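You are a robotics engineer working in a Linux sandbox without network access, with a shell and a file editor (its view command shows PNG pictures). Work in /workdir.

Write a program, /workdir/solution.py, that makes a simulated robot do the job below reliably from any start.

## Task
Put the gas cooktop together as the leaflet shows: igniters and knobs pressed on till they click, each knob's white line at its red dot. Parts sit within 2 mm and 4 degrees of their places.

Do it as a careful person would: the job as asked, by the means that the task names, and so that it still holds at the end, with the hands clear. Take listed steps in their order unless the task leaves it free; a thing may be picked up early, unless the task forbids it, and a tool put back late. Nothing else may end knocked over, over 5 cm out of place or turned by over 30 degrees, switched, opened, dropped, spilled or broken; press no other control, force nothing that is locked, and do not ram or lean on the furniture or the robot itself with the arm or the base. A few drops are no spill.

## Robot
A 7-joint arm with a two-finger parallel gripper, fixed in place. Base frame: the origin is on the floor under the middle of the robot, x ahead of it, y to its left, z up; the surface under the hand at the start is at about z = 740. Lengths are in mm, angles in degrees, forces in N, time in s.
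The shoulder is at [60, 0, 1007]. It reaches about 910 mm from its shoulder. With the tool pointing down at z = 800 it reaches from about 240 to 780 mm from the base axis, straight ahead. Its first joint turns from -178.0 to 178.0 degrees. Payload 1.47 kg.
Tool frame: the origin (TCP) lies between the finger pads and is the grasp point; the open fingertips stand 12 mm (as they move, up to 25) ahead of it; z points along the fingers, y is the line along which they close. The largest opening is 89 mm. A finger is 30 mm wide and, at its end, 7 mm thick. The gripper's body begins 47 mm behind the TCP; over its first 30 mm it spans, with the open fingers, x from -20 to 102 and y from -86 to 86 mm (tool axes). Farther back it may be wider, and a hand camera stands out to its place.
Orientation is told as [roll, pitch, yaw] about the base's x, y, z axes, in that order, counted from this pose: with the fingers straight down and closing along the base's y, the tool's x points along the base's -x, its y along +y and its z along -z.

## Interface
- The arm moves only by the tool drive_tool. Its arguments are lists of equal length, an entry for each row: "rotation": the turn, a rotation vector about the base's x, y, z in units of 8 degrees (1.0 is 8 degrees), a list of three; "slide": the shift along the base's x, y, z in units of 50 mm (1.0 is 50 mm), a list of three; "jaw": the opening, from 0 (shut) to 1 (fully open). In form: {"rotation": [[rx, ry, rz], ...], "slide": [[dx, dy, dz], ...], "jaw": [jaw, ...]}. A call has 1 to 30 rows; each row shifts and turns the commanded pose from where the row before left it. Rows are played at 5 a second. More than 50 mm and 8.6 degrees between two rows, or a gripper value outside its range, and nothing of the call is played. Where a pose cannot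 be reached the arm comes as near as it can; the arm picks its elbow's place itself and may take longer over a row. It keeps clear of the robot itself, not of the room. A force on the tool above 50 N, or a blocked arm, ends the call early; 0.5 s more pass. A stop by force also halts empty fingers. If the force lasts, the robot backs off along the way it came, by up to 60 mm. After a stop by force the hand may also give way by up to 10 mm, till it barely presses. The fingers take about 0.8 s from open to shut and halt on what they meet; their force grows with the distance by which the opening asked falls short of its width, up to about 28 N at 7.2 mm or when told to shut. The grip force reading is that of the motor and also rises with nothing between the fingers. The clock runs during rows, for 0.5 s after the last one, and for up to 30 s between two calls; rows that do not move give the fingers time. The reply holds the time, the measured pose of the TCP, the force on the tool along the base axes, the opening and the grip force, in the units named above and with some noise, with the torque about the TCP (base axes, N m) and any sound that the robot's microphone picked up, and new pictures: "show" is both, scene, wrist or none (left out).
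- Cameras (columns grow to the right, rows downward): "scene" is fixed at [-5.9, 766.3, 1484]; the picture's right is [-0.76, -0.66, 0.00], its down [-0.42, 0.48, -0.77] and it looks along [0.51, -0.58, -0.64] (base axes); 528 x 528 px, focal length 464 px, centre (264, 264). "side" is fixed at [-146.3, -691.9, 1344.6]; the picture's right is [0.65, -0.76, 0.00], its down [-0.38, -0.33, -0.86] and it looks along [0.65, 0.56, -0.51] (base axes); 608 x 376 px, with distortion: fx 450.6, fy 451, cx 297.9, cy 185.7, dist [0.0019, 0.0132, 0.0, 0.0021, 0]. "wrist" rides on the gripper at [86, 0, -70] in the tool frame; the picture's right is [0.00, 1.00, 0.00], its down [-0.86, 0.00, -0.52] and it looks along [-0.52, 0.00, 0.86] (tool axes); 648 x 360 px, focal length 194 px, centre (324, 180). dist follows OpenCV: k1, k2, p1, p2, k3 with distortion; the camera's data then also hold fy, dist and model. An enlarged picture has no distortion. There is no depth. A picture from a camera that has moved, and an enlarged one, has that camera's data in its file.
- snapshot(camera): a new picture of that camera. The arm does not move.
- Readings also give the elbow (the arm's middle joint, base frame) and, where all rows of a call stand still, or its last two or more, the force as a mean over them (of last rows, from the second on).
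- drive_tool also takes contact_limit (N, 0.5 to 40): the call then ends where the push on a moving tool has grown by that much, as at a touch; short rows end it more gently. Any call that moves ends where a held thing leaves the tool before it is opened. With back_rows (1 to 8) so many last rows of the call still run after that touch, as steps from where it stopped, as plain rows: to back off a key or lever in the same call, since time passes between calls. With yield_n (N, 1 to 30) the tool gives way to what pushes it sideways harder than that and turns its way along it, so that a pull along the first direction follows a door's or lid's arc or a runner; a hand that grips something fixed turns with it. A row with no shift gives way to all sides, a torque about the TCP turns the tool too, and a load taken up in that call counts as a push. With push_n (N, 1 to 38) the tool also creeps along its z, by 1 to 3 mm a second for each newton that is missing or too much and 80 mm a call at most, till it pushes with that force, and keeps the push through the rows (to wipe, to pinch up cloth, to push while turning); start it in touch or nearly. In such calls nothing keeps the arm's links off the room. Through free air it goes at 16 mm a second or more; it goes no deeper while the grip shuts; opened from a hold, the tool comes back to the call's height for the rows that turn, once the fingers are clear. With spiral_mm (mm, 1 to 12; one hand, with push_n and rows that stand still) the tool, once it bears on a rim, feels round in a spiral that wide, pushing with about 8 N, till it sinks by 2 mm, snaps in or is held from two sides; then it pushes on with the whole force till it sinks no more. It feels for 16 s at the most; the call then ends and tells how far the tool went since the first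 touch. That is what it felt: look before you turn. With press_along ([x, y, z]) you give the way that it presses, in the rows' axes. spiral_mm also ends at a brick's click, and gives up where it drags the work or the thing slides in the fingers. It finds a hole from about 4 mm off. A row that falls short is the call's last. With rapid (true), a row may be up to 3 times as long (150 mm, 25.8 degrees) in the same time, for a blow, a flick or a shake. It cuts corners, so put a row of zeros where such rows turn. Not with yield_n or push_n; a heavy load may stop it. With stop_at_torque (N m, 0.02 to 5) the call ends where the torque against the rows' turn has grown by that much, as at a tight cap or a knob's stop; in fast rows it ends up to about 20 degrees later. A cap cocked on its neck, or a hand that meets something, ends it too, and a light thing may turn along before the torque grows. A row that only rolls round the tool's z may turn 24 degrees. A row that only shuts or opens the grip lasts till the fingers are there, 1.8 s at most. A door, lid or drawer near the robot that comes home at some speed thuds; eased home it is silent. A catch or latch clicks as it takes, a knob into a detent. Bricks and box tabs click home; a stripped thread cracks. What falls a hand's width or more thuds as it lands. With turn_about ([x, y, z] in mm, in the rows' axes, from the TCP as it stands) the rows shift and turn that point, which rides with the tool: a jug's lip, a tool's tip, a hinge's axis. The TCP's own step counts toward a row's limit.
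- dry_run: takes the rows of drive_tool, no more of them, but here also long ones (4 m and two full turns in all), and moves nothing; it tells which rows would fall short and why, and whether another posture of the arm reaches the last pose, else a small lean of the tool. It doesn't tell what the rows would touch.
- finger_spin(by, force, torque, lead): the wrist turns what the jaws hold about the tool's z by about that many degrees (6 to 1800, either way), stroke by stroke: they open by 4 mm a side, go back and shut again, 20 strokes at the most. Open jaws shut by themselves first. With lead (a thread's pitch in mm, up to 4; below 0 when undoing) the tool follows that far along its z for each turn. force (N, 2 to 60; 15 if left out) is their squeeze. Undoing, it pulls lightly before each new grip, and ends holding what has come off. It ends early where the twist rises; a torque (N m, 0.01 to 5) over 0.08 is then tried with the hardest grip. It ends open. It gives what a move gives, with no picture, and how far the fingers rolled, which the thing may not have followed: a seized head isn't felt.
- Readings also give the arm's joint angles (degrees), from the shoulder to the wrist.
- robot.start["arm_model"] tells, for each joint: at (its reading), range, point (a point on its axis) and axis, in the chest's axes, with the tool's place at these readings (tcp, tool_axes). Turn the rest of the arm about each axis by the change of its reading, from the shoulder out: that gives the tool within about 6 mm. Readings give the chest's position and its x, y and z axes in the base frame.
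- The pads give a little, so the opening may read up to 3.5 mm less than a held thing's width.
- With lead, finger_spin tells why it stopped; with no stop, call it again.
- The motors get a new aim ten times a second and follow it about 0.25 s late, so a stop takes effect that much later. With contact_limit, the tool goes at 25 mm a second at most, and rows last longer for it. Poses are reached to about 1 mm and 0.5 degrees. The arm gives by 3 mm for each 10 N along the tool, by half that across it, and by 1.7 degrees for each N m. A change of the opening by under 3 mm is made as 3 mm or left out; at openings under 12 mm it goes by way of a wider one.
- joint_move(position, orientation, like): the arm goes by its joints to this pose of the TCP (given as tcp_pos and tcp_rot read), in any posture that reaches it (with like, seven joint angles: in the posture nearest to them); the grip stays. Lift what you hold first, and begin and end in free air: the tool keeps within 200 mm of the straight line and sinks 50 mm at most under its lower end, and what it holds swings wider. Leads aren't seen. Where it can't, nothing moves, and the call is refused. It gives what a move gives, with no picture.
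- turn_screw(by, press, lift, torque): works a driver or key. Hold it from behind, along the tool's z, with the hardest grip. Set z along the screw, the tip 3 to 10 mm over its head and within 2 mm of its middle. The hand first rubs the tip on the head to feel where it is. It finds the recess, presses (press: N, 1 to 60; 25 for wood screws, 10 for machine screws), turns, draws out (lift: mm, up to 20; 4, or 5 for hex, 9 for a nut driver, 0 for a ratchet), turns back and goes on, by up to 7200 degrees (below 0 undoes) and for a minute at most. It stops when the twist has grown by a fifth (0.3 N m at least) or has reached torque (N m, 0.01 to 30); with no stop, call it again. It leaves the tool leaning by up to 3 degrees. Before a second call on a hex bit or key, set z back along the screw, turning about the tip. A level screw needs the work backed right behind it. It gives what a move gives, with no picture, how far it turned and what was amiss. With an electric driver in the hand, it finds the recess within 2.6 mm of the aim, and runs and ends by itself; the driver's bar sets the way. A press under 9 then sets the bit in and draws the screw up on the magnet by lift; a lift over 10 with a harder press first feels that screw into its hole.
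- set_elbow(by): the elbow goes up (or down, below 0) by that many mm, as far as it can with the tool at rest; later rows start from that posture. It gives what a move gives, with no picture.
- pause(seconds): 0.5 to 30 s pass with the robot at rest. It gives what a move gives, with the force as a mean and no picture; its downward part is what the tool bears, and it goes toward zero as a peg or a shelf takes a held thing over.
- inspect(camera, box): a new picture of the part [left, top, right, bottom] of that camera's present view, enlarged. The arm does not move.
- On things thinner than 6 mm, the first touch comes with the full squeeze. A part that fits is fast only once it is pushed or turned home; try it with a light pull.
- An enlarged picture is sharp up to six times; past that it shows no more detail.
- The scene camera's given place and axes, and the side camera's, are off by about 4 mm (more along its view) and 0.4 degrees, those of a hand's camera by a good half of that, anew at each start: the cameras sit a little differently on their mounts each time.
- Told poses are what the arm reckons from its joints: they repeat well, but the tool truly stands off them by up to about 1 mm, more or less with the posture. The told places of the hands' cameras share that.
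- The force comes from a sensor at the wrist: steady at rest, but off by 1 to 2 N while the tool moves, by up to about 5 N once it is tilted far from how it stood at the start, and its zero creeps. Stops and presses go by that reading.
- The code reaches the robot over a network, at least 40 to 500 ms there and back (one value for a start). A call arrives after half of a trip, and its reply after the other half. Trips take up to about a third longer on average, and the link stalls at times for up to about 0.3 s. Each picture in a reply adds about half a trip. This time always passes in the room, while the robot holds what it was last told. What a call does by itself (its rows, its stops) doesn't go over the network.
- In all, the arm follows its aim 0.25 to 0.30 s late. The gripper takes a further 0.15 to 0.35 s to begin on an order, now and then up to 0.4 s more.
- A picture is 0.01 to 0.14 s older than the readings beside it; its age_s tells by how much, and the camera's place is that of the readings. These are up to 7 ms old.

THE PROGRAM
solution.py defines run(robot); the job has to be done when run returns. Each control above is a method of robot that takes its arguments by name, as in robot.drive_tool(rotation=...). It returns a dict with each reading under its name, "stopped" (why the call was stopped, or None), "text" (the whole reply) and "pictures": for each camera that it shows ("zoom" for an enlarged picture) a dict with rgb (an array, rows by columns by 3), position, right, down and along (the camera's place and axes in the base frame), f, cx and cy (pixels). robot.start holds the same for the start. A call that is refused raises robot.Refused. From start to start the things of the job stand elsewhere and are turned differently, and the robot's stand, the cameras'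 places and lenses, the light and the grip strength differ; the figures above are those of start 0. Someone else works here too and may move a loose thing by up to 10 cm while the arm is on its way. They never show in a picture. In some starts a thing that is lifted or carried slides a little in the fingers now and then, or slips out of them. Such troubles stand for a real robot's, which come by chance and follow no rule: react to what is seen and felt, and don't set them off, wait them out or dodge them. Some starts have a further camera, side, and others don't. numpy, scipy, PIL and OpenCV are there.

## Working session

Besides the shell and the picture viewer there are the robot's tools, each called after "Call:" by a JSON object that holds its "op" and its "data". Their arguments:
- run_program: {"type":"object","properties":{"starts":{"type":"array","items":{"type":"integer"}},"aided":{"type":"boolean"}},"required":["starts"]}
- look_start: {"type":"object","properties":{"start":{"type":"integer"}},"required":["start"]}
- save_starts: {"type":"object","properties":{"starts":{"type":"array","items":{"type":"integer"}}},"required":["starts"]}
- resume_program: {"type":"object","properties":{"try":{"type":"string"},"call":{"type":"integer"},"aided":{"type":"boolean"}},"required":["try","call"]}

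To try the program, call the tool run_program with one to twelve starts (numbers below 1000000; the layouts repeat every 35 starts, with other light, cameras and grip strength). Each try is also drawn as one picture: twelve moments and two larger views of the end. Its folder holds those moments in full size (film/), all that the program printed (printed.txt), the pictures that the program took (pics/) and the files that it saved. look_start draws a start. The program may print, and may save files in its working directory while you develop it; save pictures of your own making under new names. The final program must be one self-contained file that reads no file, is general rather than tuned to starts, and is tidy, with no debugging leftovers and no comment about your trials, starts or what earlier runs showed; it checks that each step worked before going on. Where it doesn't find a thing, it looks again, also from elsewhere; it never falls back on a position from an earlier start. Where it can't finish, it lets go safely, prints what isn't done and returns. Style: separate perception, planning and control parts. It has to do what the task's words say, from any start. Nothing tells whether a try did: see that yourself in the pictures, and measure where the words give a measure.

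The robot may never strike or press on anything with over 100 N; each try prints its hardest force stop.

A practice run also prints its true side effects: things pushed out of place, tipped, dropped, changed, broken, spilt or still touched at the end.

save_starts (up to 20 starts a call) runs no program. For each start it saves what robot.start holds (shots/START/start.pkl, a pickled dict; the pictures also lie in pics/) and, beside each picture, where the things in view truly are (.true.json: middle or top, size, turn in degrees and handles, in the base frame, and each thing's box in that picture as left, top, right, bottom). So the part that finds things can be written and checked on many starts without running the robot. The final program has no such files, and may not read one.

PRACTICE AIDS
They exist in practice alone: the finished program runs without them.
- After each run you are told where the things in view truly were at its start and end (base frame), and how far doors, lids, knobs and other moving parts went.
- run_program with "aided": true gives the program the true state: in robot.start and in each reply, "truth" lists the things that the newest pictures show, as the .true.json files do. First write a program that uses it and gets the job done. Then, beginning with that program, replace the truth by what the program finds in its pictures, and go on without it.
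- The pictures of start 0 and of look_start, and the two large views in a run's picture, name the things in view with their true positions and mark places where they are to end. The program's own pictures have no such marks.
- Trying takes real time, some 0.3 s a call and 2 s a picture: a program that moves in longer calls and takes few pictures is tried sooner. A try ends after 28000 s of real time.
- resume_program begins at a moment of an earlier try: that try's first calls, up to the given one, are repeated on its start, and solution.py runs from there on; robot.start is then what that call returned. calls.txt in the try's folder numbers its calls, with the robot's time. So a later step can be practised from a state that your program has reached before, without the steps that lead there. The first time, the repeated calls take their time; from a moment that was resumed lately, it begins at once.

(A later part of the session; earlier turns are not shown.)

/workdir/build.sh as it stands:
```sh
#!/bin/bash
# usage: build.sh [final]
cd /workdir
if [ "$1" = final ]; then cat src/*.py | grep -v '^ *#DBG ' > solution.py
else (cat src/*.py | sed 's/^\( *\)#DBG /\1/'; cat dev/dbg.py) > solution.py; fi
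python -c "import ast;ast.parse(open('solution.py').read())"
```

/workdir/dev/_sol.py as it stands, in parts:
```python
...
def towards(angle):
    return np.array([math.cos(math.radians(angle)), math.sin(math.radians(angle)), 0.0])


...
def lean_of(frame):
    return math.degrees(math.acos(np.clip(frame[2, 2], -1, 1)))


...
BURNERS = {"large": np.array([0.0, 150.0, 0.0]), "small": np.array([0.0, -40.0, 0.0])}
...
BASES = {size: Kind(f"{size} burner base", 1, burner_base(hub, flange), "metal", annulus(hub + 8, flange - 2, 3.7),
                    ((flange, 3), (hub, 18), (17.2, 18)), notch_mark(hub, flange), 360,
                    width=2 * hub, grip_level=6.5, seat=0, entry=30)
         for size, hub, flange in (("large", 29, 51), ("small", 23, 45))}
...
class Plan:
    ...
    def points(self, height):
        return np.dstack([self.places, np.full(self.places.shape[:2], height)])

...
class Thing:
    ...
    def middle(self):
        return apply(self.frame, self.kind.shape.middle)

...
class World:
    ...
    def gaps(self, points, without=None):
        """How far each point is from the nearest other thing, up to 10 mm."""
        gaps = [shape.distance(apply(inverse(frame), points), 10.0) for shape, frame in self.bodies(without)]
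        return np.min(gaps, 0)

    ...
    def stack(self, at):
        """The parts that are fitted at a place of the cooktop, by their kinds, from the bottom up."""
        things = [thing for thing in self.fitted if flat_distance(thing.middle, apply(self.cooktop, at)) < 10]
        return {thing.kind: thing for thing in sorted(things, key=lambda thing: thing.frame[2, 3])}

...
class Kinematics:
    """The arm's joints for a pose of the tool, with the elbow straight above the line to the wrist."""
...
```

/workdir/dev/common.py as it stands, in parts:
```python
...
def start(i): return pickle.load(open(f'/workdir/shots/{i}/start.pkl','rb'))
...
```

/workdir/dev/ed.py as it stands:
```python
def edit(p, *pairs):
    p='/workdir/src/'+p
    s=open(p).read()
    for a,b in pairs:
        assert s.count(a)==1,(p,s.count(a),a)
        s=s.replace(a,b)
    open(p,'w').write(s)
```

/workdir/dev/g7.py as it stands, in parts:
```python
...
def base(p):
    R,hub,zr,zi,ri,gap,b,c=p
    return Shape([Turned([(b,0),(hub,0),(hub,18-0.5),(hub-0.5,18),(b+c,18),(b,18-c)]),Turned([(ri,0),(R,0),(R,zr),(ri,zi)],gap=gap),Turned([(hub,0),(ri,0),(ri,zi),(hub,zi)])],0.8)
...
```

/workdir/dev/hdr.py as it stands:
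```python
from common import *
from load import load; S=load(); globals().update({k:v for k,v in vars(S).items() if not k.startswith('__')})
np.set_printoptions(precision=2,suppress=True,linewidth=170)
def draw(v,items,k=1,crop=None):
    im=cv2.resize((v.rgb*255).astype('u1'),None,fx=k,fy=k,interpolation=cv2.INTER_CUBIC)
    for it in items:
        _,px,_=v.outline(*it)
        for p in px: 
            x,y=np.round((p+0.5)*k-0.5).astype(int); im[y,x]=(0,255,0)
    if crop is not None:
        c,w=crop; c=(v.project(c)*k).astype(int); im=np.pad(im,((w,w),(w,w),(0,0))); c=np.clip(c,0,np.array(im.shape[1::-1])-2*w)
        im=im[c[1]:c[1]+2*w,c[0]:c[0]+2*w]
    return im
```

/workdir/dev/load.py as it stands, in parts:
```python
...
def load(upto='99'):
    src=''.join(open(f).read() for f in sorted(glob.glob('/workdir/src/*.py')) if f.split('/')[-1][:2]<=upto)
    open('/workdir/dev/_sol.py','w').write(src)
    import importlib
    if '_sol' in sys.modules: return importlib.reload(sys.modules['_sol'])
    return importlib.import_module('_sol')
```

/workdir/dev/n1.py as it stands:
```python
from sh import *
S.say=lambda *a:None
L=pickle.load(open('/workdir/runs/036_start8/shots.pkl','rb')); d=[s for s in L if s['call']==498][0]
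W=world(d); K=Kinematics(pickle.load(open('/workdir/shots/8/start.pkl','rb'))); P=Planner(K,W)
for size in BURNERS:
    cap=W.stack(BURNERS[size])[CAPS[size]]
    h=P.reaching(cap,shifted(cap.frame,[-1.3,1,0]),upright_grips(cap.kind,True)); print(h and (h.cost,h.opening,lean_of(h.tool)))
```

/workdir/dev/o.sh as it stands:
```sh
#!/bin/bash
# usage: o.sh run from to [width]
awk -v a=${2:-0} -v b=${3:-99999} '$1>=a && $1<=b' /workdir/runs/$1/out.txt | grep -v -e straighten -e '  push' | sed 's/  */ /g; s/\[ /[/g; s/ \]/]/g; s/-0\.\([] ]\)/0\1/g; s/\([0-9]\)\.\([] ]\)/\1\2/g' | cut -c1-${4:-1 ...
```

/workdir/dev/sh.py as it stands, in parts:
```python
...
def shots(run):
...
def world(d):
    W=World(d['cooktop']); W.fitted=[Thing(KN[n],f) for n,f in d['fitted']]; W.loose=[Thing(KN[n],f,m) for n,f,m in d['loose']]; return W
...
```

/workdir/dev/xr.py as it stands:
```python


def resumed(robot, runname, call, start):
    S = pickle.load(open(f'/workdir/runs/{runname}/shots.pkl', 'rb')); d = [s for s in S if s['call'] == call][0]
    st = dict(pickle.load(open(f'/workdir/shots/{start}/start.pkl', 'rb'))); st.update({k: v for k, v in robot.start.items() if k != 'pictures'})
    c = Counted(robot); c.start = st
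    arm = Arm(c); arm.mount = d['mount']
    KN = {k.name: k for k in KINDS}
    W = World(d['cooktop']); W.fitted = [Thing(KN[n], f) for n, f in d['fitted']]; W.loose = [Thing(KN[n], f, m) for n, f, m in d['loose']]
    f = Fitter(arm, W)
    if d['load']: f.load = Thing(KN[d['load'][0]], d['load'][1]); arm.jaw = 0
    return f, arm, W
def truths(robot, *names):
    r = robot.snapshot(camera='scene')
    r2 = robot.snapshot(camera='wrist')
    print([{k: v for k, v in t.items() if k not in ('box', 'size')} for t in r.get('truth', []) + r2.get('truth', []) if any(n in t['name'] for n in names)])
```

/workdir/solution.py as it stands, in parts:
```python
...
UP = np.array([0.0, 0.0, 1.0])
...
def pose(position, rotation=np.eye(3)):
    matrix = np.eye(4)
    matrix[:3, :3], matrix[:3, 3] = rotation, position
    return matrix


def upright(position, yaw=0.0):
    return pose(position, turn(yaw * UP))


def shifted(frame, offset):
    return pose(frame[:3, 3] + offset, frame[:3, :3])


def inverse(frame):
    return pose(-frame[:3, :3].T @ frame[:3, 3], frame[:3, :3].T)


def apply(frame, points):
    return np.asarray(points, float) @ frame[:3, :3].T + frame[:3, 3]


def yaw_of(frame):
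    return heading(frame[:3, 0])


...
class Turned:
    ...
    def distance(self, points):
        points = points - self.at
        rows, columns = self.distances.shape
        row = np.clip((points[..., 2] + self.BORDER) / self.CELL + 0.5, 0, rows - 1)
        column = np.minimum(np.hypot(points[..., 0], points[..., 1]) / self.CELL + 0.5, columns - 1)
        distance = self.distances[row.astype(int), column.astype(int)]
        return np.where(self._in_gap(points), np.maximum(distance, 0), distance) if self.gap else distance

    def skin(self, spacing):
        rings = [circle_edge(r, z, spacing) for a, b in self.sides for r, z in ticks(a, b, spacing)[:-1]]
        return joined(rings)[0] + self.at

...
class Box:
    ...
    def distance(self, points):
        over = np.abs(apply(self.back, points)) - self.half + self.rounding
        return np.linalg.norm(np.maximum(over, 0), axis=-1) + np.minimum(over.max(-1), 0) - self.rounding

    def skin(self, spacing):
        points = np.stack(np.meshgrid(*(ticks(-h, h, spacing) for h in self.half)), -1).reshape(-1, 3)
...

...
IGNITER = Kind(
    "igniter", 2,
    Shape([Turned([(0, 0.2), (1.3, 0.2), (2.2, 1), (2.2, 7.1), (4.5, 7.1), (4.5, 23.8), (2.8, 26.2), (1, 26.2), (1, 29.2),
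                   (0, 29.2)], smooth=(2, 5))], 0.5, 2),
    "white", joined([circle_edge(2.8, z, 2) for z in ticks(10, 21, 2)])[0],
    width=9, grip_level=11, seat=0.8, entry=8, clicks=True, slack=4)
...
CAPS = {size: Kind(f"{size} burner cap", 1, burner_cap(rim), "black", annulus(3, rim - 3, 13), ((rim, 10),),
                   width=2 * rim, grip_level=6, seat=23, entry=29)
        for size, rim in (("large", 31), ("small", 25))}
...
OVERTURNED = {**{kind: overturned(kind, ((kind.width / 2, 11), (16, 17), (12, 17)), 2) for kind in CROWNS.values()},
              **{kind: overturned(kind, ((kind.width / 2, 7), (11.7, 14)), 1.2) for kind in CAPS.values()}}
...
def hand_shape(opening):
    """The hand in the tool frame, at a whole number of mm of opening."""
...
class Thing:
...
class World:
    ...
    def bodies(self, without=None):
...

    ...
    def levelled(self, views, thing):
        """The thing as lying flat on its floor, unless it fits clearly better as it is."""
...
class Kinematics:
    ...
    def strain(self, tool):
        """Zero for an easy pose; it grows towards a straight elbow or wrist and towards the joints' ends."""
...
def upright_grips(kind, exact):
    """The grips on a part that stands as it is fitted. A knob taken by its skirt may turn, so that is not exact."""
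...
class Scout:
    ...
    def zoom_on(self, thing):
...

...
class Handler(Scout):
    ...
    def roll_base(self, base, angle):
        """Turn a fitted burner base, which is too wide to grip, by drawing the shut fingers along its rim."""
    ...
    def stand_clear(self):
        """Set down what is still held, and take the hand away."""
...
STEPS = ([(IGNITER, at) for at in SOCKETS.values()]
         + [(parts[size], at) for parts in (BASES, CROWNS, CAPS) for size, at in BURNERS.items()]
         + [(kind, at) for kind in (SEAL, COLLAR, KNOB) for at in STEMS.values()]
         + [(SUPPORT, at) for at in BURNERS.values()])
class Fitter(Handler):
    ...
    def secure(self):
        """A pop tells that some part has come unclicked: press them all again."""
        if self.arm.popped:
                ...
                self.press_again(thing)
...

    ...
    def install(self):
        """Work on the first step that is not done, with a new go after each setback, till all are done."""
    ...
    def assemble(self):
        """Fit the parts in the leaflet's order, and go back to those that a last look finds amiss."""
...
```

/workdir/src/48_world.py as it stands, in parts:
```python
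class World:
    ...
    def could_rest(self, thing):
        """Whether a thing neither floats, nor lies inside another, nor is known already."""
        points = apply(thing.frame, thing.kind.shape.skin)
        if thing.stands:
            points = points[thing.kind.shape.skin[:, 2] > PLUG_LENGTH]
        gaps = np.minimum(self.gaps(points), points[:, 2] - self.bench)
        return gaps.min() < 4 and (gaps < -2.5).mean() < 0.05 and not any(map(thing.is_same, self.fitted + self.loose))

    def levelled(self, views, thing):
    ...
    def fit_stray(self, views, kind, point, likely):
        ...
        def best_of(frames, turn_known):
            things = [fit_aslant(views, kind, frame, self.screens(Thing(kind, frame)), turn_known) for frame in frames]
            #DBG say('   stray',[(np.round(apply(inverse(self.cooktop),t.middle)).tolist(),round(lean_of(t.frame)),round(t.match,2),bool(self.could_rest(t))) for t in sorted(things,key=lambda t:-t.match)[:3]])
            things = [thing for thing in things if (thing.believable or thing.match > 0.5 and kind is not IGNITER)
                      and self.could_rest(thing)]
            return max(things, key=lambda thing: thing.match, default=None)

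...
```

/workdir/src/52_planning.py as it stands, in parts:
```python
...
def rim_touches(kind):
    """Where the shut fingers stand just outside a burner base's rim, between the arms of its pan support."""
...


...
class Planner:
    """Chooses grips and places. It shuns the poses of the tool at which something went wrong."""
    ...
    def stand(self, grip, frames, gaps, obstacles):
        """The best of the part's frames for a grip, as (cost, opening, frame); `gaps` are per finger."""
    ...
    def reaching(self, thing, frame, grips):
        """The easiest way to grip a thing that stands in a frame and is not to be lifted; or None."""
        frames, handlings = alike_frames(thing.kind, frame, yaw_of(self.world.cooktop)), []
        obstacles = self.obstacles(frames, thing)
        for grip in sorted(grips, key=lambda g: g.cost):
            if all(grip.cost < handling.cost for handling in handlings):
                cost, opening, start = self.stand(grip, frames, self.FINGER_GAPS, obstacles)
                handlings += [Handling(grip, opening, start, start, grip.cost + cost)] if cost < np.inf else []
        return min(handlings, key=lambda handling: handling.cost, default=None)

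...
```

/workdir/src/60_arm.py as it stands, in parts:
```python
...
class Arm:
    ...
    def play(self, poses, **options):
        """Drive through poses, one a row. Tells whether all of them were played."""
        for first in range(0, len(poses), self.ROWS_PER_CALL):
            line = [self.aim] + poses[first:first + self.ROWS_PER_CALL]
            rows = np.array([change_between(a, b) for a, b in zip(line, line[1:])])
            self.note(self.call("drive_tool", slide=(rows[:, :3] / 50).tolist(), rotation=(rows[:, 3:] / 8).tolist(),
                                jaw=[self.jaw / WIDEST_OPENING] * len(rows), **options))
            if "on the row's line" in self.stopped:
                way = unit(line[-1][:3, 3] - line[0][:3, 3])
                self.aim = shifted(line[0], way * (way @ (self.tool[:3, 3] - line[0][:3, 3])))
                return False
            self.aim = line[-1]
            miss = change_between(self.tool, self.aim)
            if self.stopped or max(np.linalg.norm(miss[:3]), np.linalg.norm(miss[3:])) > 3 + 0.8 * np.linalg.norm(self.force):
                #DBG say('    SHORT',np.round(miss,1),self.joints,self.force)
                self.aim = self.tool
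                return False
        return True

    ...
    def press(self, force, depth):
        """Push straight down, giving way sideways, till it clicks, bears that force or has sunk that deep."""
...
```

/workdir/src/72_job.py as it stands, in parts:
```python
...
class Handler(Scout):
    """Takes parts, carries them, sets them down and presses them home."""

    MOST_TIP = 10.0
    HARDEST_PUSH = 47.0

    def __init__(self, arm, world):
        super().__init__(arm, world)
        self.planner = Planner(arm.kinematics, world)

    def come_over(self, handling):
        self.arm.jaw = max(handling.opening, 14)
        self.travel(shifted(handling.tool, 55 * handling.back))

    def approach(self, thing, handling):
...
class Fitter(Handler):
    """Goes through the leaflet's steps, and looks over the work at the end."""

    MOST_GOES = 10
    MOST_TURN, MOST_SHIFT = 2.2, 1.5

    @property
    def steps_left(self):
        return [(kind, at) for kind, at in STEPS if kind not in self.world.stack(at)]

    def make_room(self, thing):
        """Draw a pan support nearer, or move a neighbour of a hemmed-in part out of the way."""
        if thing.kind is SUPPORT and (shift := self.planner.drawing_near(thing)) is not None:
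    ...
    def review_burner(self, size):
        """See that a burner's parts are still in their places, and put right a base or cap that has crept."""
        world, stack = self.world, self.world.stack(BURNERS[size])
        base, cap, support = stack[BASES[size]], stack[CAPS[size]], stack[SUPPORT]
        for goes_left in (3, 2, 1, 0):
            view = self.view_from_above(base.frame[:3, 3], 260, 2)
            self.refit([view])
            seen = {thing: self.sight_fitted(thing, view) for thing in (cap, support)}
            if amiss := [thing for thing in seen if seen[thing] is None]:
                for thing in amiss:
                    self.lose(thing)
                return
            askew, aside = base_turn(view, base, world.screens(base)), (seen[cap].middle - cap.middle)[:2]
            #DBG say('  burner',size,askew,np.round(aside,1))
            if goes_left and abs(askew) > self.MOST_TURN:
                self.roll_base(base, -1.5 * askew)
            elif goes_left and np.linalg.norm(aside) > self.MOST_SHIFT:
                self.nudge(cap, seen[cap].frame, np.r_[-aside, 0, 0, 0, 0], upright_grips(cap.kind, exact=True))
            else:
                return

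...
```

Call:
{"op": "resume_program", "data": {"try": "036_start6", "call": 324, "aided": true}}

```text
start 6: the program ran to its end; ended at 603 s after 38 calls; force stops 0; side effects: ck lid1 is still touched; picture: runs/039_start6/film.png
truly, at the start (base frame, mm): large burner base middle [482.0, 397.0, 749.0], turned -90.0 degrees; large burner crown middle [468.0, 513.0, 749.0], turned 55.0 degrees; large burner cap middle [373.0, 421.0, 747.0], turned -77.0 degrees; pan support middle [741.0, 439.0, 766.0], turned 162.0 degrees; knob seal middle [350.0, 10.0, 744.0], turned -11.0 degrees; knob collar middle [380.0, -278.0, 745.0], turned -166.0 degrees; small burner base middle [526.0, -394.0, 749.0], turned -54.0 degrees; small burner crown middle [372.0, -441.0, 749.0], turned 79.0 degrees; small burner cap middle [305.0, -80.0, 747.0], turned 114.0 degrees; pan support middle [799.0, -358.0, 766.0], turned -109.0 degrees; knob seal middle [370.0, -55.0, 744.0], turned -82.0 degrees; knob collar middle [381.0, -188.0, 745.0], turned -97.0 degrees; igniter middle [337.0, 60.0, 744.0], turned -177.0 degrees; burner knob middle [387.0, 260.0, 753.0], turned 82.0 degrees; igniter middle [337.0, 115.0, 744.0], turned 2.0 degrees; burner knob middle [351.0, 181.0, 753.0], turned -7.0 degrees
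truly, at the end (base frame, mm): large burner base middle [571.0, 192.0, 788.0], turned -89.0 degrees; large burner crown middle [571.0, 192.0, 799.0], turned 25.0 degrees; large burner cap middle [571.0, 192.0, 809.0], turned -107.0 degrees; pan support middle [741.0, 439.0, 766.0], turned 162.0 degrees; knob seal middle [350.0, 10.0, 744.0], turned -11.0 degrees; knob collar middle [380.0, -278.0, 745.0], turned -166.0 degrees; small burner base middle [571.0, 2.0, 788.0], turned -90.0 degrees; small burner crown middle [571.0, 1.0, 799.0], turned 126.0 degrees; small burner cap middle [450.0, -282.0, 759.0], turned 15.0 degrees; pan support middle [799.0, -358.0, 766.0], turned -109.0 degrees; knob seal middle [369.0, -56.0, 744.0], turned -82.0 degrees; knob collar middle [381.0, -188.0, 745.0], turned -97.0 degrees; igniter middle [604.0, 2.0, 795.0], turned 26.0 degrees; burner knob middle [387.0, 260.0, 753.0], turned 82.0 degrees; burner knob middle [351.0, 181.0, 753.0], turned -7.0 degrees; gas cooktop middle [570.0, 42.0, 770.0], turned -90.0 degrees
9.0, -282.0, 747.0], 'yaw': 16.0, 'tilt': 176, 'foot_top_z': [737.0, 756.0]}, {'name': 'small burner cap', 'centre': [449.0, -282.0, 747.0], 'yaw': 16.0, 'tilt': 176, 'foot_top_z': [737.0, 756.0]}]
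0.7691691271623886 [ 449.24 -281.67  746.39]
[ 449.41 -281.6   746.39]
[{'name': 'small burner cap', 'centre': [449.0, -282.0, 747.0], 'yaw': 16.0, 'tilt': 176, 'foot_top_z': [737.0, 756.0]}, {'name': 'small burner cap', 'centre': [449.0, -282.0, 747.0], 'yaw': 16.0, 'tilt': 176, 'foot_top_z': [737.0, 756.0]}]
True 50.0 [-0.9  0.3 -0.3]
[{'name': 'small burner cap', 'centre': [450.0, -282.0, 747.0], 'yaw': 15.0, 'tilt': 176, 'foot_top_z': [737.0, 756.0]}, {'name': 'small burner cap', 'centre': [450.0, -282.0, 747.0], 'yaw': 15.0, 'tilt': 176, 'foot_top_z': [737.0, 756.0]}]
[ 441.6 -288.   766.7] 50.0 [-0.7  0.4 -1.1] 
[{'name': 'small burner cap', 'centre': [450.0, -282.0, 748.0], 'yaw': 15.0, 'tilt': 176, 'foot_top_z': [739.0, 758.0]}, {'name': 'small burner cap', 'centre': [450.0, -282.0, 748.0], 'yaw': 15.0, 'tilt': 176, 'foot_top_z': [739.0, 758.0]}]
[ 442.  -288.2  768.8] 50.0 [-0.5  0.4 -1.2] 
[{'name': 'small burner cap', 'centre': [450.0, -282.0, 750.0], 'yaw': 15.0, 'tilt': 176, 'foot_top_z': [741.0, 760.0]}, {'name': 'small burner cap', 'centre': [450.0, -282.0, 751.0], 'yaw': 15.0, 'tilt': 176, 'foot_top_z': [741.0, 760.0]}]
[ 442.1 -288.2  771.1] 50.0 [-0.6  0.5 -1.2] 
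[{'name': 'small burner cap', 'centre': [450.0, -282.0, 753.0], 'yaw': 15.0, 'tilt': 176, 'foot_top_z': [743.0, 762.0]}, {'name': 'small burner cap', 'centre': [450.0, -282.0, 753.0], 'yaw': 15.0, 'tilt': 176, 'foot_top_z': [743.0, 762.0]}]
[ 441.8 -288.1  773. ] 50.0 [-0.6  0.4 -1.3] 
[{'name': 'small burner cap', 'centre': [450.0, -282.0, 755.0], 'yaw': 15.0, 'tilt': 176, 'foot_top_z': [745.0, 764.0]}, {'name': 'small burner cap', 'centre': [450.0, -282.0, 755.0], 'yaw': 15.0, 'tilt': 176, 'foot_top_z': [745.0, 764.0]}]
[ 441.9 -288.   774.5] 50.0 [-0.6  0.5 -1.3] 
[{'name': 'small burner cap', 'centre': [450.0, -282.0, 756.0], 'yaw': 15.0, 'tilt': 176, 'foot_top_z': [747.0, 766.0]}, {'name': 'small burner cap', 'centre': [450.0, -282.0, 756.0], 'yaw': 15.0, 'tilt': 176, 'foot_top_z': [747.0, 766.0]}]
[ 442.3 -288.1  777. ] 50.0 [-0.3  0.7 -0.9] 
[{'name': 'small burner cap', 'centre': [450.0, -282.0, 759.0], 'yaw': 15.0, 'tilt': 176, 'foot_top_z': [750.0, 768.0]}, {'name': 'small burner cap', 'centre': [450.0, -282.0, 759.0], 'yaw': 15.0, 'tilt': 176, 'foot_top_z': [750.0, 768.0]}]
```

```bash
cd /workdir/dev; cat >> n1.py <<'E'
g=upright_grips(cap.kind,True)[0]
fr=cap.frame@upright((0,0,0),45-yaw_of(cap.frame)+yaw_of(W.cooktop))
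tool=fr@g.tool; skin=apply(tool,hand_shape(round(g.width+3.2)).skin)
for sh_,f in W.bodies(cap):
    dd=sh_.distance(apply(inverse(f),skin),10.); i=dd.argmin()
    if dd[i]<10: print(round(sh_.radius),dd[i],hand_shape(round(g.width+3.2)).skin[i],apply(inverse(fr),skin[i]))
print(K.strain(tool),K.strain(shifted(tool,120*UP)))
E
OMP_NUM_THREADS=1 python n1.py; cd ..;  cat > dev/x7.py <<'E'


def run(robot):
    f, arm, W = resumed(robot, '036_start6', 324, 6)
    kind = OVERTURNED[CAPS['small']]
    thing = W.levelled([f.zoom_on(Thing(kind, W.cooktop @ pose((-121, -323, -39))))], Thing(kind, W.cooktop @ pose((-121, -323, -39)), 0)); W.loose.append(thing)
    STEPS[:] = STEPS[:8]
    f.install()
E
./build.sh; cat dev/xr.py dev/x7.py >> solution.py
```

```text
None
None
15 6.7716288566589355 [15.   26.5  22.81] [ 15.   -26.5    6.48]
27 1.4984499216079712 [ -1.67 -26.5   22.81] [-1.67 26.5   6.48]
116 6.928513230822658 [15.   26.5   2.81] [ 15.   -26.5   26.48]
0 0
```

Call:
{"op": "resume_program", "data": {"try": "036_start6", "call": 324}}

```text
start 6: the program ran to its end; ended at 667 s after 53 calls; force stops 0; side effects: none; picture: runs/040_start6/film.png
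truly, at the start (base frame, mm): large burner base middle [482.0, 397.0, 749.0], turned -90.0 degrees; large burner crown middle [468.0, 513.0, 749.0], turned 55.0 degrees; large burner cap middle [373.0, 421.0, 747.0], turned -77.0 degrees; pan support middle [741.0, 439.0, 766.0], turned 162.0 degrees; knob seal middle [350.0, 10.0, 744.0], turned -11.0 degrees; knob collar middle [380.0, -278.0, 745.0], turned -166.0 degrees; small burner base middle [526.0, -394.0, 749.0], turned -54.0 degrees; small burner crown middle [372.0, -441.0, 749.0], turned 79.0 degrees; small burner cap middle [305.0, -80.0, 747.0], turned 114.0 degrees; pan support middle [799.0, -358.0, 766.0], turned -109.0 degrees; knob seal middle [370.0, -55.0, 744.0], turned -82.0 degrees; knob collar middle [381.0, -188.0, 745.0], turned -97.0 degrees; igniter middle [337.0, 60.0, 744.0], turned -177.0 degrees; burner knob middle [387.0, 260.0, 753.0], turned 82.0 degrees; igniter middle [337.0, 115.0, 744.0], turned 2.0 degrees; burner knob middle [351.0, 181.0, 753.0], turned -7.0 degrees
truly, at the end (base frame, mm): large burner base middle [571.0, 192.0, 788.0], turned -89.0 degrees; large burner crown middle [571.0, 192.0, 799.0], turned 25.0 degrees; large burner cap middle [571.0, 192.0, 809.0], turned -107.0 degrees; pan support middle [741.0, 439.0, 766.0], turned 162.0 degrees; knob seal middle [350.0, 10.0, 744.0], turned -11.0 degrees; knob collar middle [380.0, -278.0, 745.0], turned -166.0 degrees; small burner base middle [571.0, 2.0, 788.0], turned -90.0 degrees; small burner crown middle [571.0, 2.0, 799.0], turned 126.0 degrees; small burner cap middle [571.0, 2.0, 809.0], turned 166.0 degrees; pan support middle [799.0, -358.0, 766.0], turned -109.0 degrees; knob seal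 middle [369.0, -56.0, 744.0], turned -82.0 degrees; knob collar middle [381.0, -188.0, 745.0], turned -97.0 degrees; igniter middle [604.0, 2.0, 795.0], turned 26.0 degrees; burner knob middle [387.0, 260.0, 753.0], turned 82.0 degrees; igniter middle [610.0, 192.0, 795.0], turned 47.0 degrees; burner knob middle [351.0, 181.0, 753.0], turned -7.0 degrees
small burner cap: it lay on its face
```

```bash
cd /workdir; python - <<'E'
import sys; sys.path.insert(0,'dev')
from ed import edit
edit('52_planning.py',("cost, opening, start = self.stand(grip, frames, self.FINGER_GAPS, obstacles)\n                handlings","cost, opening, start = self.stand(grip, frames, self.FINGER_GAPS[2:], obstacles)\n                handlings"))
E
./build.sh; cd dev; cat > n1.py <<'E'
from sh import *
S.say=lambda *a:None
for st in (3,5,8,9,32,33,34):
    L=pickle.load(open(f'/workdir/runs/036_start{st}/shots.pkl','rb')); d=L[-1]
    W=world(d); K=Kinematics(pickle.load(open(f'/workdir/shots/{st}/start.pkl','rb'))); P=Planner(K,W); out=[]
    def show(n,h): out.append(n+':'+(f'{h.cost:.1f}/{h.opening:.0f}/{180-lean_of(h.tool):.0f}' if h else 'None'))
    for size in BURNERS:
        s=W.stack(BURNERS[size]); cap=s[CAPS[size]]; base=s[BASES[size]]
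        show('cap',P.reaching(cap,shifted(cap.frame,[-1.5,1.2,0]),upright_grips(cap.kind,True)))
        show('rim',P.reaching(base,base.frame,rim_touches(base.kind)))
    for t in W.fitted:
        if t.kind.clicks: show(t.kind.name[-4:],P.reaching(t,t.frame,upright_grips(t.kind,True)))
    print(st,*out)
E
OMP_NUM_THREADS=1 python n1.py
```

```text
3 cap:0.1/74/0 rim:1.3/8/0 cap:0.8/62/0 rim:1.2/8/0 iter:4.1/21/0 iter:3.7/21/0 knob:0.0/23/0 knob:0.0/23/0
5 cap:0.3/74/0 rim:1.2/8/0 cap:0.5/62/0 rim:1.2/8/0 iter:4.1/21/0 iter:3.7/21/0 knob:0.0/23/0 knob:0.0/23/0
8 cap:0.3/74/0 rim:1.3/8/0 cap:0.5/62/0 rim:1.2/8/0 iter:4.1/21/0 iter:3.7/21/0 knob:0.0/23/0 knob:0.0/23/0
9 cap:0.1/74/0 rim:1.3/8/0 cap:0.8/62/0 rim:1.2/8/0 iter:4.1/21/0 iter:3.7/21/0 knob:0.0/23/0 knob:0.0/23/0
32 cap:0.3/74/0 rim:1.3/8/0 cap:0.5/62/0 rim:1.2/8/0 iter:4.1/21/0 iter:3.7/21/0 knob:0.0/23/0 knob:0.0/23/0
33 cap:0.2/74/0 rim:1.2/8/0 cap:0.8/62/0 rim:1.2/8/0 iter:4.1/21/0 iter:3.7/21/0 knob:0.0/23/0 knob:0.0/23/0
34 cap:0.1/74/0 rim:1.3/8/0 cap:0.8/62/0 rim:1.2/8/0 iter:4.1/21/0 iter:3.7/21/0 knob:0.0/23/0 knob:0.0/23/0
```

```bash
cd /workdir; cat > dev/x7.py <<'E'


def yaws(robot, size):
    r = robot.snapshot(camera='wrist')
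    return [(t['name'][-5:], t['centre'], t['yaw']) for t in r.get('truth', []) if size in t['name']]
def run(robot):
    f, arm, W = resumed(robot, '036_start8', 498, 8)
    arm.popped = True
    f.secure()
    for size, by in (('large', 5), ('small', -5)):
        f.roll_base(W.stack(BURNERS[size])[BASES[size]], by)
        print(yaws(robot, size))
    f.assemble()
    f.stand_clear()
E
./build.sh; cat dev/xr.py dev/x7.py >> solution.py
```

```text
(no output)
```

Call:
{"op": "resume_program", "data": {"try": "036_start8", "call": 498, "aided": true}}

```text
start 8: the program crashed; ended at 993 s after 47 calls; force stops 0; side effects: ck knob0 is still touched; picture: runs/041_start8/film.png
truly, at the start (base frame, mm): large burner base middle [115.0, 550.0, 749.0], turned -92.0 degrees; large burner crown middle [53.0, 669.0, 749.0], turned -117.0 degrees; large burner cap middle [-7.0, 493.0, 747.0], turned -148.0 degrees; pan support middle [319.0, 807.0, 766.0], turned 174.0 degrees; knob seal middle [312.0, 170.0, 744.0], turned -158.0 degrees; knob collar middle [417.0, 108.0, 745.0], turned -43.0 degrees; small burner base middle [603.0, 44.0, 749.0], turned -42.0 degrees; small burner crown middle [764.0, 17.0, 749.0], turned 154.0 degrees; small burner cap middle [612.0, -116.0, 747.0], turned -135.0 degrees; pan support middle [864.0, 216.0, 766.0], turned 7.0 degrees; knob seal middle [340.0, 208.0, 744.0], turned -144.0 degrees; knob collar middle [551.0, -39.0, 745.0], turned -110.0 degrees; igniter middle [242.0, 192.0, 744.0], turned -48.0 degrees; burner knob middle [67.0, 432.0, 753.0], turned -154.0 degrees; igniter middle [271.0, 252.0, 765.0], turned -45.0 degrees; burner knob middle [213.0, 328.0, 753.0], turned -17.0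 degrees
truly, at the end (base frame, mm): large burner base middle [337.0, 469.0, 788.0], turned -45.0 degrees; large burner crown middle [337.0, 469.0, 799.0], turned -157.0 degrees; large burner cap middle [336.0, 469.0, 809.0], turned 173.0 degrees; pan support middle [339.0, 468.0, 805.0], turned -135.0 degrees; knob seal middle [624.0, 267.0, 783.0], turned -155.0 degrees; knob collar middle [624.0, 268.0, 784.0], turned -33.0 degrees; small burner base middle [473.0, 334.0, 788.0], turned -45.0 degrees; small burner crown middle [473.0, 334.0, 799.0], turned -176.0 degrees; small burner cap middle [472.0, 334.0, 809.0], turned -85.0 degrees; pan support middle [472.0, 333.0, 805.0], turned -45.0 degrees; knob seal middle [540.0, 182.0, 783.0], turned -155.0 degrees; knob collar middle [540.0, 181.0, 784.0], turned -79.0 degrees; igniter middle [366.0, 497.0, 795.0], turned 102.0 degrees; burner knob middle [624.0, 267.0, 802.0], turned -45.0 degrees; igniter middle [496.0, 358.0, 795.0], turned -55.0 degrees; burner knob middle [540.0, 182.0, 802.0], turned -45.0 degrees
Traceback (most recent call last):
  File "solution.py", line 2575, in run
    f.secure()
    ~~~~~~~~^^
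  File "solution.py", line 2368, in secure
    self.press_again(thing)
    ~~~~~~~~~~~~~~~~^^^^^^^
  File "solution.py", line 2275, in press_again
    arm.press(self.HARDEST_PUSH, 4)
    ~~~~~~~~~^^^^^^^^^^^^^^^^^^^^^^
  File "solution.py", line 1737, in press
    self.follow([shifted(self.aim, step / 2), shifted(self.aim, step)])
    ~~~~~~~~~~~^^^^^^^^^^^^^^^^^^^^^^^^^^^^^^^^^^^^^^^^^^^^^^^^^^^^^^^^
  File "solution.py", line 1705, in follow
    raise Setback("the arm did not get where it was sent")
<run_path>.Setback: the arm did not get where it was sent
```

```bash
cd /workdir; dev/o.sh $(ls runs | tail -1) 0 999 170
```

```text
 0 extra {'2.00 times; it has an f, cx and cy of its own': ''}
 4 down False [0.8 0.3 0.9]
 5 shut 8.8 28.4
 12 repressed igniter -4.9 [-1 -2 26] 
 20 down False [0.2 0.5 -0.5]
 21 shut 8.8 27.8
 28 repressed igniter -5.1 [-2 -2 28] 
 29 extra {'heard': 'pop'}
 30 extra {'heard': 'snap'}
 35 down False [0.4 0.1 0.1]
 36 shut 11.9 28.0
 47 SHORT [-10.6 -5.9 -35.1 -1.3 2.1 0] [30.2 36.7 -6.3 89.7 5.2 51.4 -23.1] [-3.9 -0.3 42.4]
```

```bash
cd /workdir; sed 's/  */ /g' runs/041_start8/out.txt | cut -c1-140; grep -h "push\|pressed" runs/036_start8/out.txt | sed 's/  */ /g' | cut -c1-120; grep -l "pop" runs/*/out.txt
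```

```text
 0 extra {'2.00 times; it has an f, cx and cy of its own': ''}
 4 down False [0.8 0.3 0.9]
 5 shut 8.8 28.4
 6 push [372.5 502. 817.1] -4.3 [-1.6 -3.5 6.5] 
 7 push [372.5 501.9 817.1] -7.8 [-2.6 -4.1 10.7] 
 8 push [372.4 501.9 817.1] -11.3 [-2.8 -4.5 15.7] 
 9 push [372.4 501.8 817. ] -14.7 [-2.7 -5.1 20.8] 
 10 push [372.4 501.8 816.7] -17.9 [-2.2 -4.7 24.3] 
 11 push [372.2 501.9 814.2] -18.9 [-0.9 -1.7 24.4] 
 12 push [372.5 501.9 811.4] -19.6 [-0.9 -2.2 25.7] 
 12 repressed igniter -4.9 [-1. -2. 26.] 
 20 down False [ 0.2 0.5 -0.5]
 21 shut 8.8 27.8
 22 push [502.6 363.7 815.9] -3.1 [-2. -1.7 5.3] 
 23 push [502.6 363.7 815.9] -6.6 [-4.4 -2.7 11.6] 
 24 push [502.6 363.6 815.9] -10.1 [-3.9 -3.4 16.6] 
 25 push [502.5 363.6 815.9] -13.6 [-3.9 -3.3 20.1] 
 26 push [502.5 363.6 815.3] -16.5 [-4.3 -3.5 24.5] 
 27 push [502.9 363.9 813.1] -17.8 [-2.6 -1.7 25.3] 
 28 push [502.9 363.9 811.2] -19.4 [-1.6 -1.5 28. ] 
 28 repressed igniter -5.1 [-2. -2. 28.] 
 29 extra {'heard': 'pop'}
 30 extra {'heard': 'snap'}
 35 down False [0.4 0.1 0.1]
 36 shut 11.9 28.0
 37 push [625.1 267. 829.4] -3.5 [-2.5 -1.6 6.1] 
 38 push [625.2 267. 829.4] -7.0 [-5. -2.8 10.7] 
 39 push [625.1 266.9 829.4] -10.5 [-2.6 -1.3 14. ] 
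 40 push [625.1 266.9 829.4] -14.0 [-6.7 -3.1 20.6] 
 41 push [625. 266.7 829.3] -17.4 [-4.4 -1.7 23.1] 
 42 push [625. 266.6 829.1] -20.7 [-5.6 -2.7 28.7] 
 43 push [624.9 266.6 829. ] -24.1 [-6.4 -3.5 32.3] 
 44 push [624.8 266.5 828.8] -27.4 [-5.7 -2.8 36. ] 
 45 push [624.7 266.5 828.7] -30.8 [-6.1 -2.3 39.3] 
 46 push [624.6 266.5 828.2] -33.0 [-3.9 -2.2 40.6] 
 47 SHORT [-10.6 -5.9 -35.1 -1.3 2.1 0. ] [ 30.2 36.7 -6.3 89.7 5.2 51.4 -23.1] [-3.9 -0.3 42.4]
 92 push [357.6 515.7 814.7] -3.4 [-1.1 -1.5 5.5] 
 93 push [357.6 515.7 814.5] -6.7 [-2.5 -2.3 11.6] 
 94 push [357.3 515.4 813.4] -9.1 [-2.8 -4.3 15.3] snap
 94 pressed -0.1 [-3. -4. 15.] snap
128 push [497. 357.8 819.2] -3.2 [0.8 0.2 4. ] 
129 push [497.2 358. 819.1] -6.6 [-0.9 -0.2 8.7] 
130 push [497.6 357.9 818.2] -9.2 [-4.2 -3.3 14.8] snap
130 pressed 1.7 [-4. -3. 15.] snap
399 push [625.4 267.3 829.4] -3.3 [-2.4 -1.6 7.3] 
400 push [625.3 267.2 829.4] -6.8 [-2.7 -1.9 10.8] 
401 push [625.3 267.1 829.3] -10.2 [-5.4 -2.1 16.2] 
402 push [624.7 266.8 828.4] -12.8 [-3.9 -1.8 18.5] snap
402 pressed -0.6 [-4. -2. 18.] snap
426 push [542.8 184.9 831.1] -3.4 [-2.1 -0.7 5.8] 
427 push [542.8 184.8 831. ] -6.8 [-3.8 -1.5 12.5] 
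428 push [542.8 184.7 831. ] -10.3 [-5.3 -2.4 18.9] 
429 push [542.8 184.6 830.9] -13.7 [-5.8 -2.1 23.2] 
430 push [542.5 184.6 830.8] -17.1 [-5.6 -2.4 28.3] 
431 push [542.2 184.2 829.8] -19.6 [-6.4 -1.6 31.6] snap
431 pressed -0.9 [-6. -2. 32.] snap
runs/013_start0/out.txt
runs/026_start27/out.txt
runs/032_start33/out.txt
runs/034_start33/out.txt
runs/041_start8/out.txt
```

```bash
cd /workdir; for r in 013_start0 026_start27 032_start33 034_start33; do echo == $r; grep -B5 -A3 "pop" runs/$r/out.txt | sed 's/  */ /g' | cut -c1-150; done
```

```text
== 013_start0
317 straighten [ 18.3 9.6 26.9 122.7 -8.7 29.8 6.1] 1
320 take large burner crown [496.8 435.2 748.7] m 0.92 cost 0.0 open 74.4 w 62.4 grip [ 0. 0. 27.2] lean 0 roll -5 0
323 again 0.8 [-0.7 -0.4 0. ]
326 down False [0.4 0.3 1.6] [-0.4 -0.3 0. ]
327 shut 60.0 27.7 [-0.2 -0.4 0.1]
328 extra {'heard': 'pop'}
329 cooktop 0.78 1515 [0.45 0.19 0.33 0.02]
330 held 0.77 [ 0.8 0.8 -0. 0. 0. 0. ] 0.78 [0.1 0.9 0.9 0. 0. 0. ] 0.78 [-0.5 0.9 1.3 0. 1.1 -0. ]
331 SHORT [-0.4 0.2 -6.8 0.2 0.1 0. ] [ 26.6 22.3 -6.5 108.7 3.1 49. -1.7] [-4.9 -0.6 7.7]
== 026_start27
361 lead large burner cap [ 40. 199. -0.] 250 (array([ 5. , 144.5, 7. ]), 0, 0.57)
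361 take large burner cap [ 5. 145. 7.] m 0.57 cost 1.2 open 74 w 62 at [-4. 0. 27.] lean 0 roll -70 0
365 again 0.52 [ 3.2 -2.3 0. ]
368 down False [-0.2 -0.1 1. ]
369 shut 61.2 27.9
370 extra {'heard': 'pop'}
374 held 0.17 [ 0.6 -1.6 0.5 0. 0. 0. ] 0.45 [ -1.8 -0.3 -4.1 0. -21.6 0.1]
374 SETBACK large burner cap it has slid too far in the fingers
375 still held 61.2 28.1
== 032_start33
459 check 0.92 [-0.1 -0. 0.1]
462 take pan support [ 159. -386. -13.] m 0.90 cost 0.2 open 18 w 6 at [-49. 0. 65.] lean 10 roll 9 -22
465 again 0.8 [0.2 0.5 0.1]
468 down False [-0.3 0.7 -0.8]
469 shut 6.0 28.1
471 extra {'heard': 'pop'}
474 held 0.34 [-4. -0.7 -0.8 0. -0. 0.8] 0.49 [ 31.5 -0.2 -31. -0.1 -40.8 -0.1]
474 SETBACK pan support it has slid too far in the fingers
474 still held 6.0 27.7
== 034_start33
 46 push [570.6 191.7 799.1] -5.1 [ 0.6 -0.1 7.2] 
 47 push [570.6 192.1 797.5] -4.5 [-0.4 0.1 7.1] 
 48 push [570.7 192.2 800.9] -8.9 [-4.9 -2. 17.4] 
 49 STOP stopped in row 5: the held thing left the tool; the commanded pose is now the measured one
 49 SHORT [ -2.8 -2.7 -10.3 -0.2 0.2 0.7] [ 17.6 26.9 3.4 109.9 -2. 43.1 -25.8] [-1.9 -1.3 4. ]
 63 extra {'heard': 'pop'}
 77 push [ 630.6 -152.8 840.5] -3.4 [-3. 0.4 6.3] 
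 78 push [ 630.6 -152.9 840.4] -6.8 [-3.8 0.5 10.6] 
 79 push [ 630.4 -153. 840.4] -10.3 [-4.2 1. 15.8] 
```

```bash
cd /workdir; python - <<'E'
import sys; sys.path.insert(0,'dev')
from ed import edit
edit('60_arm.py',("> 3 + 0.8 * np.linalg.norm(self.force):","> 3 + np.linalg.norm(self.force):"))
edit('72_job.py',("                arm.press(self.HARDEST_PUSH, 4)\n","                arm.press(self.CERAMIC_HOLD if thing.kind is IGNITER else self.HARDEST_PUSH - 5, 3)\n"),
("    HARDEST_PUSH = 47.0\n","    HARDEST_PUSH = 47.0\n    CERAMIC_HOLD = 21.0     # a harder push makes the pads slide down an igniter\n"))
E
./build.sh; cat dev/xr.py dev/x7.py >> solution.py
```

```text
(no output)
```

Call:
{"op": "resume_program", "data": {"try": "036_start8", "call": 498, "aided": true}}

```text
start 8: the program ran to its end; ended at 1140 s after 126 calls; force stops 0; side effects: none; picture: runs/042_start8/film.png
truly, at the start (base frame, mm): large burner base middle [115.0, 550.0, 749.0], turned -92.0 degrees; large burner crown middle [53.0, 669.0, 749.0], turned -117.0 degrees; large burner cap middle [-7.0, 493.0, 747.0], turned -148.0 degrees; pan support middle [319.0, 807.0, 766.0], turned 174.0 degrees; knob seal middle [312.0, 170.0, 744.0], turned -158.0 degrees; knob collar middle [417.0, 108.0, 745.0], turned -43.0 degrees; small burner base middle [603.0, 44.0, 749.0], turned -42.0 degrees; small burner crown middle [764.0, 17.0, 749.0], turned 154.0 degrees; small burner cap middle [612.0, -116.0, 747.0], turned -135.0 degrees; pan support middle [864.0, 216.0, 766.0], turned 7.0 degrees; knob seal middle [340.0, 208.0, 744.0], turned -144.0 degrees; knob collar middle [551.0, -39.0, 745.0], turned -110.0 degrees; igniter middle [242.0,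 192.0, 744.0], turned -48.0 degrees; burner knob middle [67.0, 432.0, 753.0], turned -154.0 degrees; igniter middle [271.0, 252.0, 765.0], turned -45.0 degrees; burner knob middle [213.0, 328.0, 753.0], turned -17.0 degrees
truly, at the end (base frame, mm): large burner base middle [339.0, 468.0, 788.0], turned -42.0 degrees; large burner crown middle [338.0, 468.0, 799.0], turned -155.0 degrees; large burner cap middle [338.0, 469.0, 809.0], turned 175.0 degrees; pan support middle [339.0, 468.0, 805.0], turned -135.0 degrees; knob collar middle [624.0, 268.0, 784.0], turned -33.0 degrees; small burner base middle [473.0, 335.0, 788.0], turned -43.0 degrees; small burner crown middle [472.0, 334.0, 799.0], turned -174.0 degrees; small burner cap middle [472.0, 334.0, 809.0], turned -84.0 degrees; pan support middle [472.0, 333.0, 805.0], turned -45.0 degrees; knob collar middle [540.0, 181.0, 784.0], turned -79.0 degrees; burner knob middle [625.0, 267.0, 802.0], turned -45.0 degrees; burner knob middle [540.0, 182.0, 802.0], turned -45.0 degrees; gas cooktop middle [444.0, 362.0, 770.0], turned -45.0 degrees; cooktop leaflet middle [640.0, 558.0, 873.0], turned -45.0 degrees
[(' base', [339.0, 468.0, 788.0], -42.0), ('crown', [338.0, 468.0, 799.0], -155.0), ('r cap', [338.0, 469.0, 809.0], 175.0)]
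[(' base', [473.0, 335.0, 788.0], -49.0), ('crown', [472.0, 334.0, 799.0], -179.0), ('r cap', [472.0, 334.0, 809.0], -89.0)]
```

```bash
cd /workdir; dev/o.sh $(ls runs | tail -1) 0 999 170
```

```text
 0 extra {'2.00 times; it has an f, cx and cy of its own': ''}
 4 down False [0.5 0.2 0.1]
 5 shut 8.8 27.5
 11 repressed igniter -0.2 [-2 -3 21] 
 19 down False [0.6 -0.1 0.1]
 20 shut 8.8 27.7
 28 repressed igniter 0.2 [-2 -1 22] 
 35 down False [0.8 -0.6 1.2]
 36 shut 11.9 27.8
 51 repressed burner knob -1.3 [-2 0 42] 
 58 down False [0.9 -0.2 -0.4]
 59 shut 11.9 28.1
 71 repressed burner knob -1.6 [-1 -1 42] 
 74 roll large burner base 5 1.3
 83 rolled [5.8 -4.2 -0.9 0.2 0.2 5] [-2.7 0.3 -0.2]
 85 roll small burner base -5 1.2
 95 rolled [-5.5 6 -0.4 -0.3 0 -4.8] [1.4 -2.3 -0.4]
100 cooktop 0.72 737 [0.5 0.9 -0.1 0.2]
100 check 0.86 [0.2 0.5 0]
100 check 0.71 [1.5 -0.3 -0.3]
100 burner large 2.0 [0.2 0.5]
103 cooktop 0.71 757 [-0.3 -0.2 0.2 -0.1]
103 check 0.89 [-0.6 0.2 0]
103 check 0.71 [0.5 -1 -0.3]
103 burner small -4.5 [-0.6 0.2]
103 roll small burner base 6.75 1.2
112 rolled [3.5 4.7 -1.3 -0.2 0.2 6.6] [-1.1 -2.6 -0.2]
117 cooktop 0.68 766 [-0.1 -0.1 -0.1 0]
117 check 0.87 [-0.4 0.1 0]
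117 check 0.72 [0.5 -1.1 -0.3]
117 burner small 2.0 [-0.4 0.1]
120 check 0.88 [0.1 -0.9 1.5]
123 check 0.91 [-0.8 -0.4 -0.5]
```

```bash
cd /workdir; for r in runs/03[126]_*; do echo $(basename $r) $(grep -h " burner \(large\|small\) " $r/out.txt | awk '{$1="";$2="";print}' | sed 's/  */ /g' | cut -c1-30 | head -8); done
```

```text
031_start27
032_start0
032_start13
032_start31
032_start32
032_start33
032_start34
032_start4
032_start7
036_start3 large 0.0 [ 0.6 -0. ] small 0.0 [0.6 0.2]
036_start32 large 0.0 [0.2 1. ] small 0.0 [-0.3 -0.6]
036_start33 large 0.0 [ 1.3 -0.2] small 0.0 [-0.2 0.5]
036_start34 large 0.0 [ 0.1 -0.4] small 0.0 [0.5 0.8]
036_start5 large 0.0 [ 0.5 -0.2] small 0.0 [0.4 0.6]
036_start6
036_start8 large 0.0 [-1.3 1. ] large 0.0 [-1.3 1. ] large 0.0 [-1.3 1.1] large 0.0 [-1.2 1.1] small 0.0 [ 0. -0.1]
036_start9 large 0.0 [1.3 0.1] small 0.0 [1. 0.3]
```

```bash
cd /workdir/dev; cat > s9.py <<'E'
from sh import *
S.say=lambda *a:None
D=np.array([towards(a) for a in range(0,360,20)])
for p in sorted(glob.glob('/workdir/runs/0[123]*/shots.pkl')):
    run=p.split('/')[-2]
    if run<'016': continue
    L=pickle.load(open(p,'rb')); seen=set()
    for d in L:
        if not d.get('loose') or d.get('cooktop') is None: continue
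        try: W=world(d)
        except Exception as e: break
        for t in list(W.loose):
            tilt=abs(lean_of(t.frame)-90) if t.lies else lean_of(t.frame)
            key=(t.kind.name,tuple(t.middle.round(0)))
            if tilt>3 and key not in seen:
                seen.add(key); pts=apply(t.frame,t.kind.shape.skin)
                g=np.minimum(W.gaps(pts,t),pts[:,2]-W.bench)
                m=[((pts[g<k]-t.middle)@D.T).max(0).min() if (g<k).any() else -99 for k in (3,4,6)]
                print(run,d['call'],t.kind.name,np.round(apply(inverse(W.cooktop),t.middle)),round(tilt),round(t.match,2),np.round(m))
E
OMP_NUM_THREADS=1 python s9.py
```

```text
018_start13 371 small burner cap [ -43. -111.    6.] 12 0.8 [12. 12. 17.]
018_start7 496 pan support [  24. -157.   32.] 5 0.58 [59. 62. 70.]
026_start27 570 large burner cap [-25. 268.  10.] 54 0.81 [-5. -4. -2.]
036_start6 477 small burner cap [-67. 263.   4.] 54 0.77 [-2. -2.  1.]
036_start6 509 small burner cap [-65. 265.   5.] 53 0.82 [-3. -2. -0.]
036_start6 561 small burner cap [-215.  145.  -14.] 30 0.54 [6. 6. 8.]
036_start9 400 knob collar [ -57. -191.   11.] 14 0.82 [17. 19. 20.]
038_start2 234 large burner cap [ -86. -266.   14.] 52 0.68 [-5. -4. -2.]
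038_start2 245 large burner cap [-103. -320.  -15.] 39 0.56 [4. 5. 7.]
038_start2 262 large burner cap [ -86. -341.  -16.] 36 0.5 [ 9.  9. 12.]
038_start2 279 large burner cap [ -76. -344.  -26.] 23 0.5 [10. 11. 12.]
038_start2 295 large burner cap [ -82. -336.   -8.] 53 0.5 [-5. -5. -3.]
038_start2 333 small burner cap [ -84. -354.   -4.] 39 0.54 [-99. -19.  -3.]
038_start6 173 large burner cap [-17. 265.   6.] 54 0.79 [-3. -1.  1.]
038_start6 193 large burner cap [-16. 269.  11.] 53 0.77 [-7. -5. -4.]
038_start6 217 large burner cap [-16. 270.   9.] 53 0.74 [-7. -7. -5.]
```

```bash
cd /workdir; python - <<'E'
import sys; sys.path.insert(0,'dev')
from ed import edit
edit('48_world.py',('''"""Whether a thing neither floats, nor lies inside another, nor is known already."""''','''"""Whether a thing is borne on all sides of its middle, lies inside no other, and is not known already."""'''),
('''        return gaps.min() < 4 and (gaps < -2.5).mean() < 0.05 and not any(map(thing.is_same, self.fitted + self.loose))
''','''        borne = all(((points[gaps < 4] - thing.middle) @ towards(side) > 1).any() for side in range(0, 360, 20))
        return borne and (gaps < -2.5).mean() < 0.05 and not any(map(thing.is_same, self.fitted + self.loose))
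'''),
('''            things = [thing for thing in things if (thing.believable or thing.match > 0.5 and kind is not IGNITER)
                      and self.could_rest(thing)]
''','''            things = [thing for thing in things if self.could_rest(thing)
                      and (thing.believable if kind is IGNITER else thing.match > 0.5 + lean_of(thing.frame) / 250)]
'''))
edit('72_job.py',("MOST_TURN, MOST_SHIFT = 2.2, 1.5","MOST_TURN, MOST_SHIFT = 2.2, 1.4"),
("if goes_left and abs(askew) > self.MOST_TURN:\n                self.roll_base(base, -1.5 * askew)","if goes_left and abs(askew) >= 2:\n                self.roll_base(base, -1.25 * askew)"))
E
./build.sh
```

```text
(no output)
```

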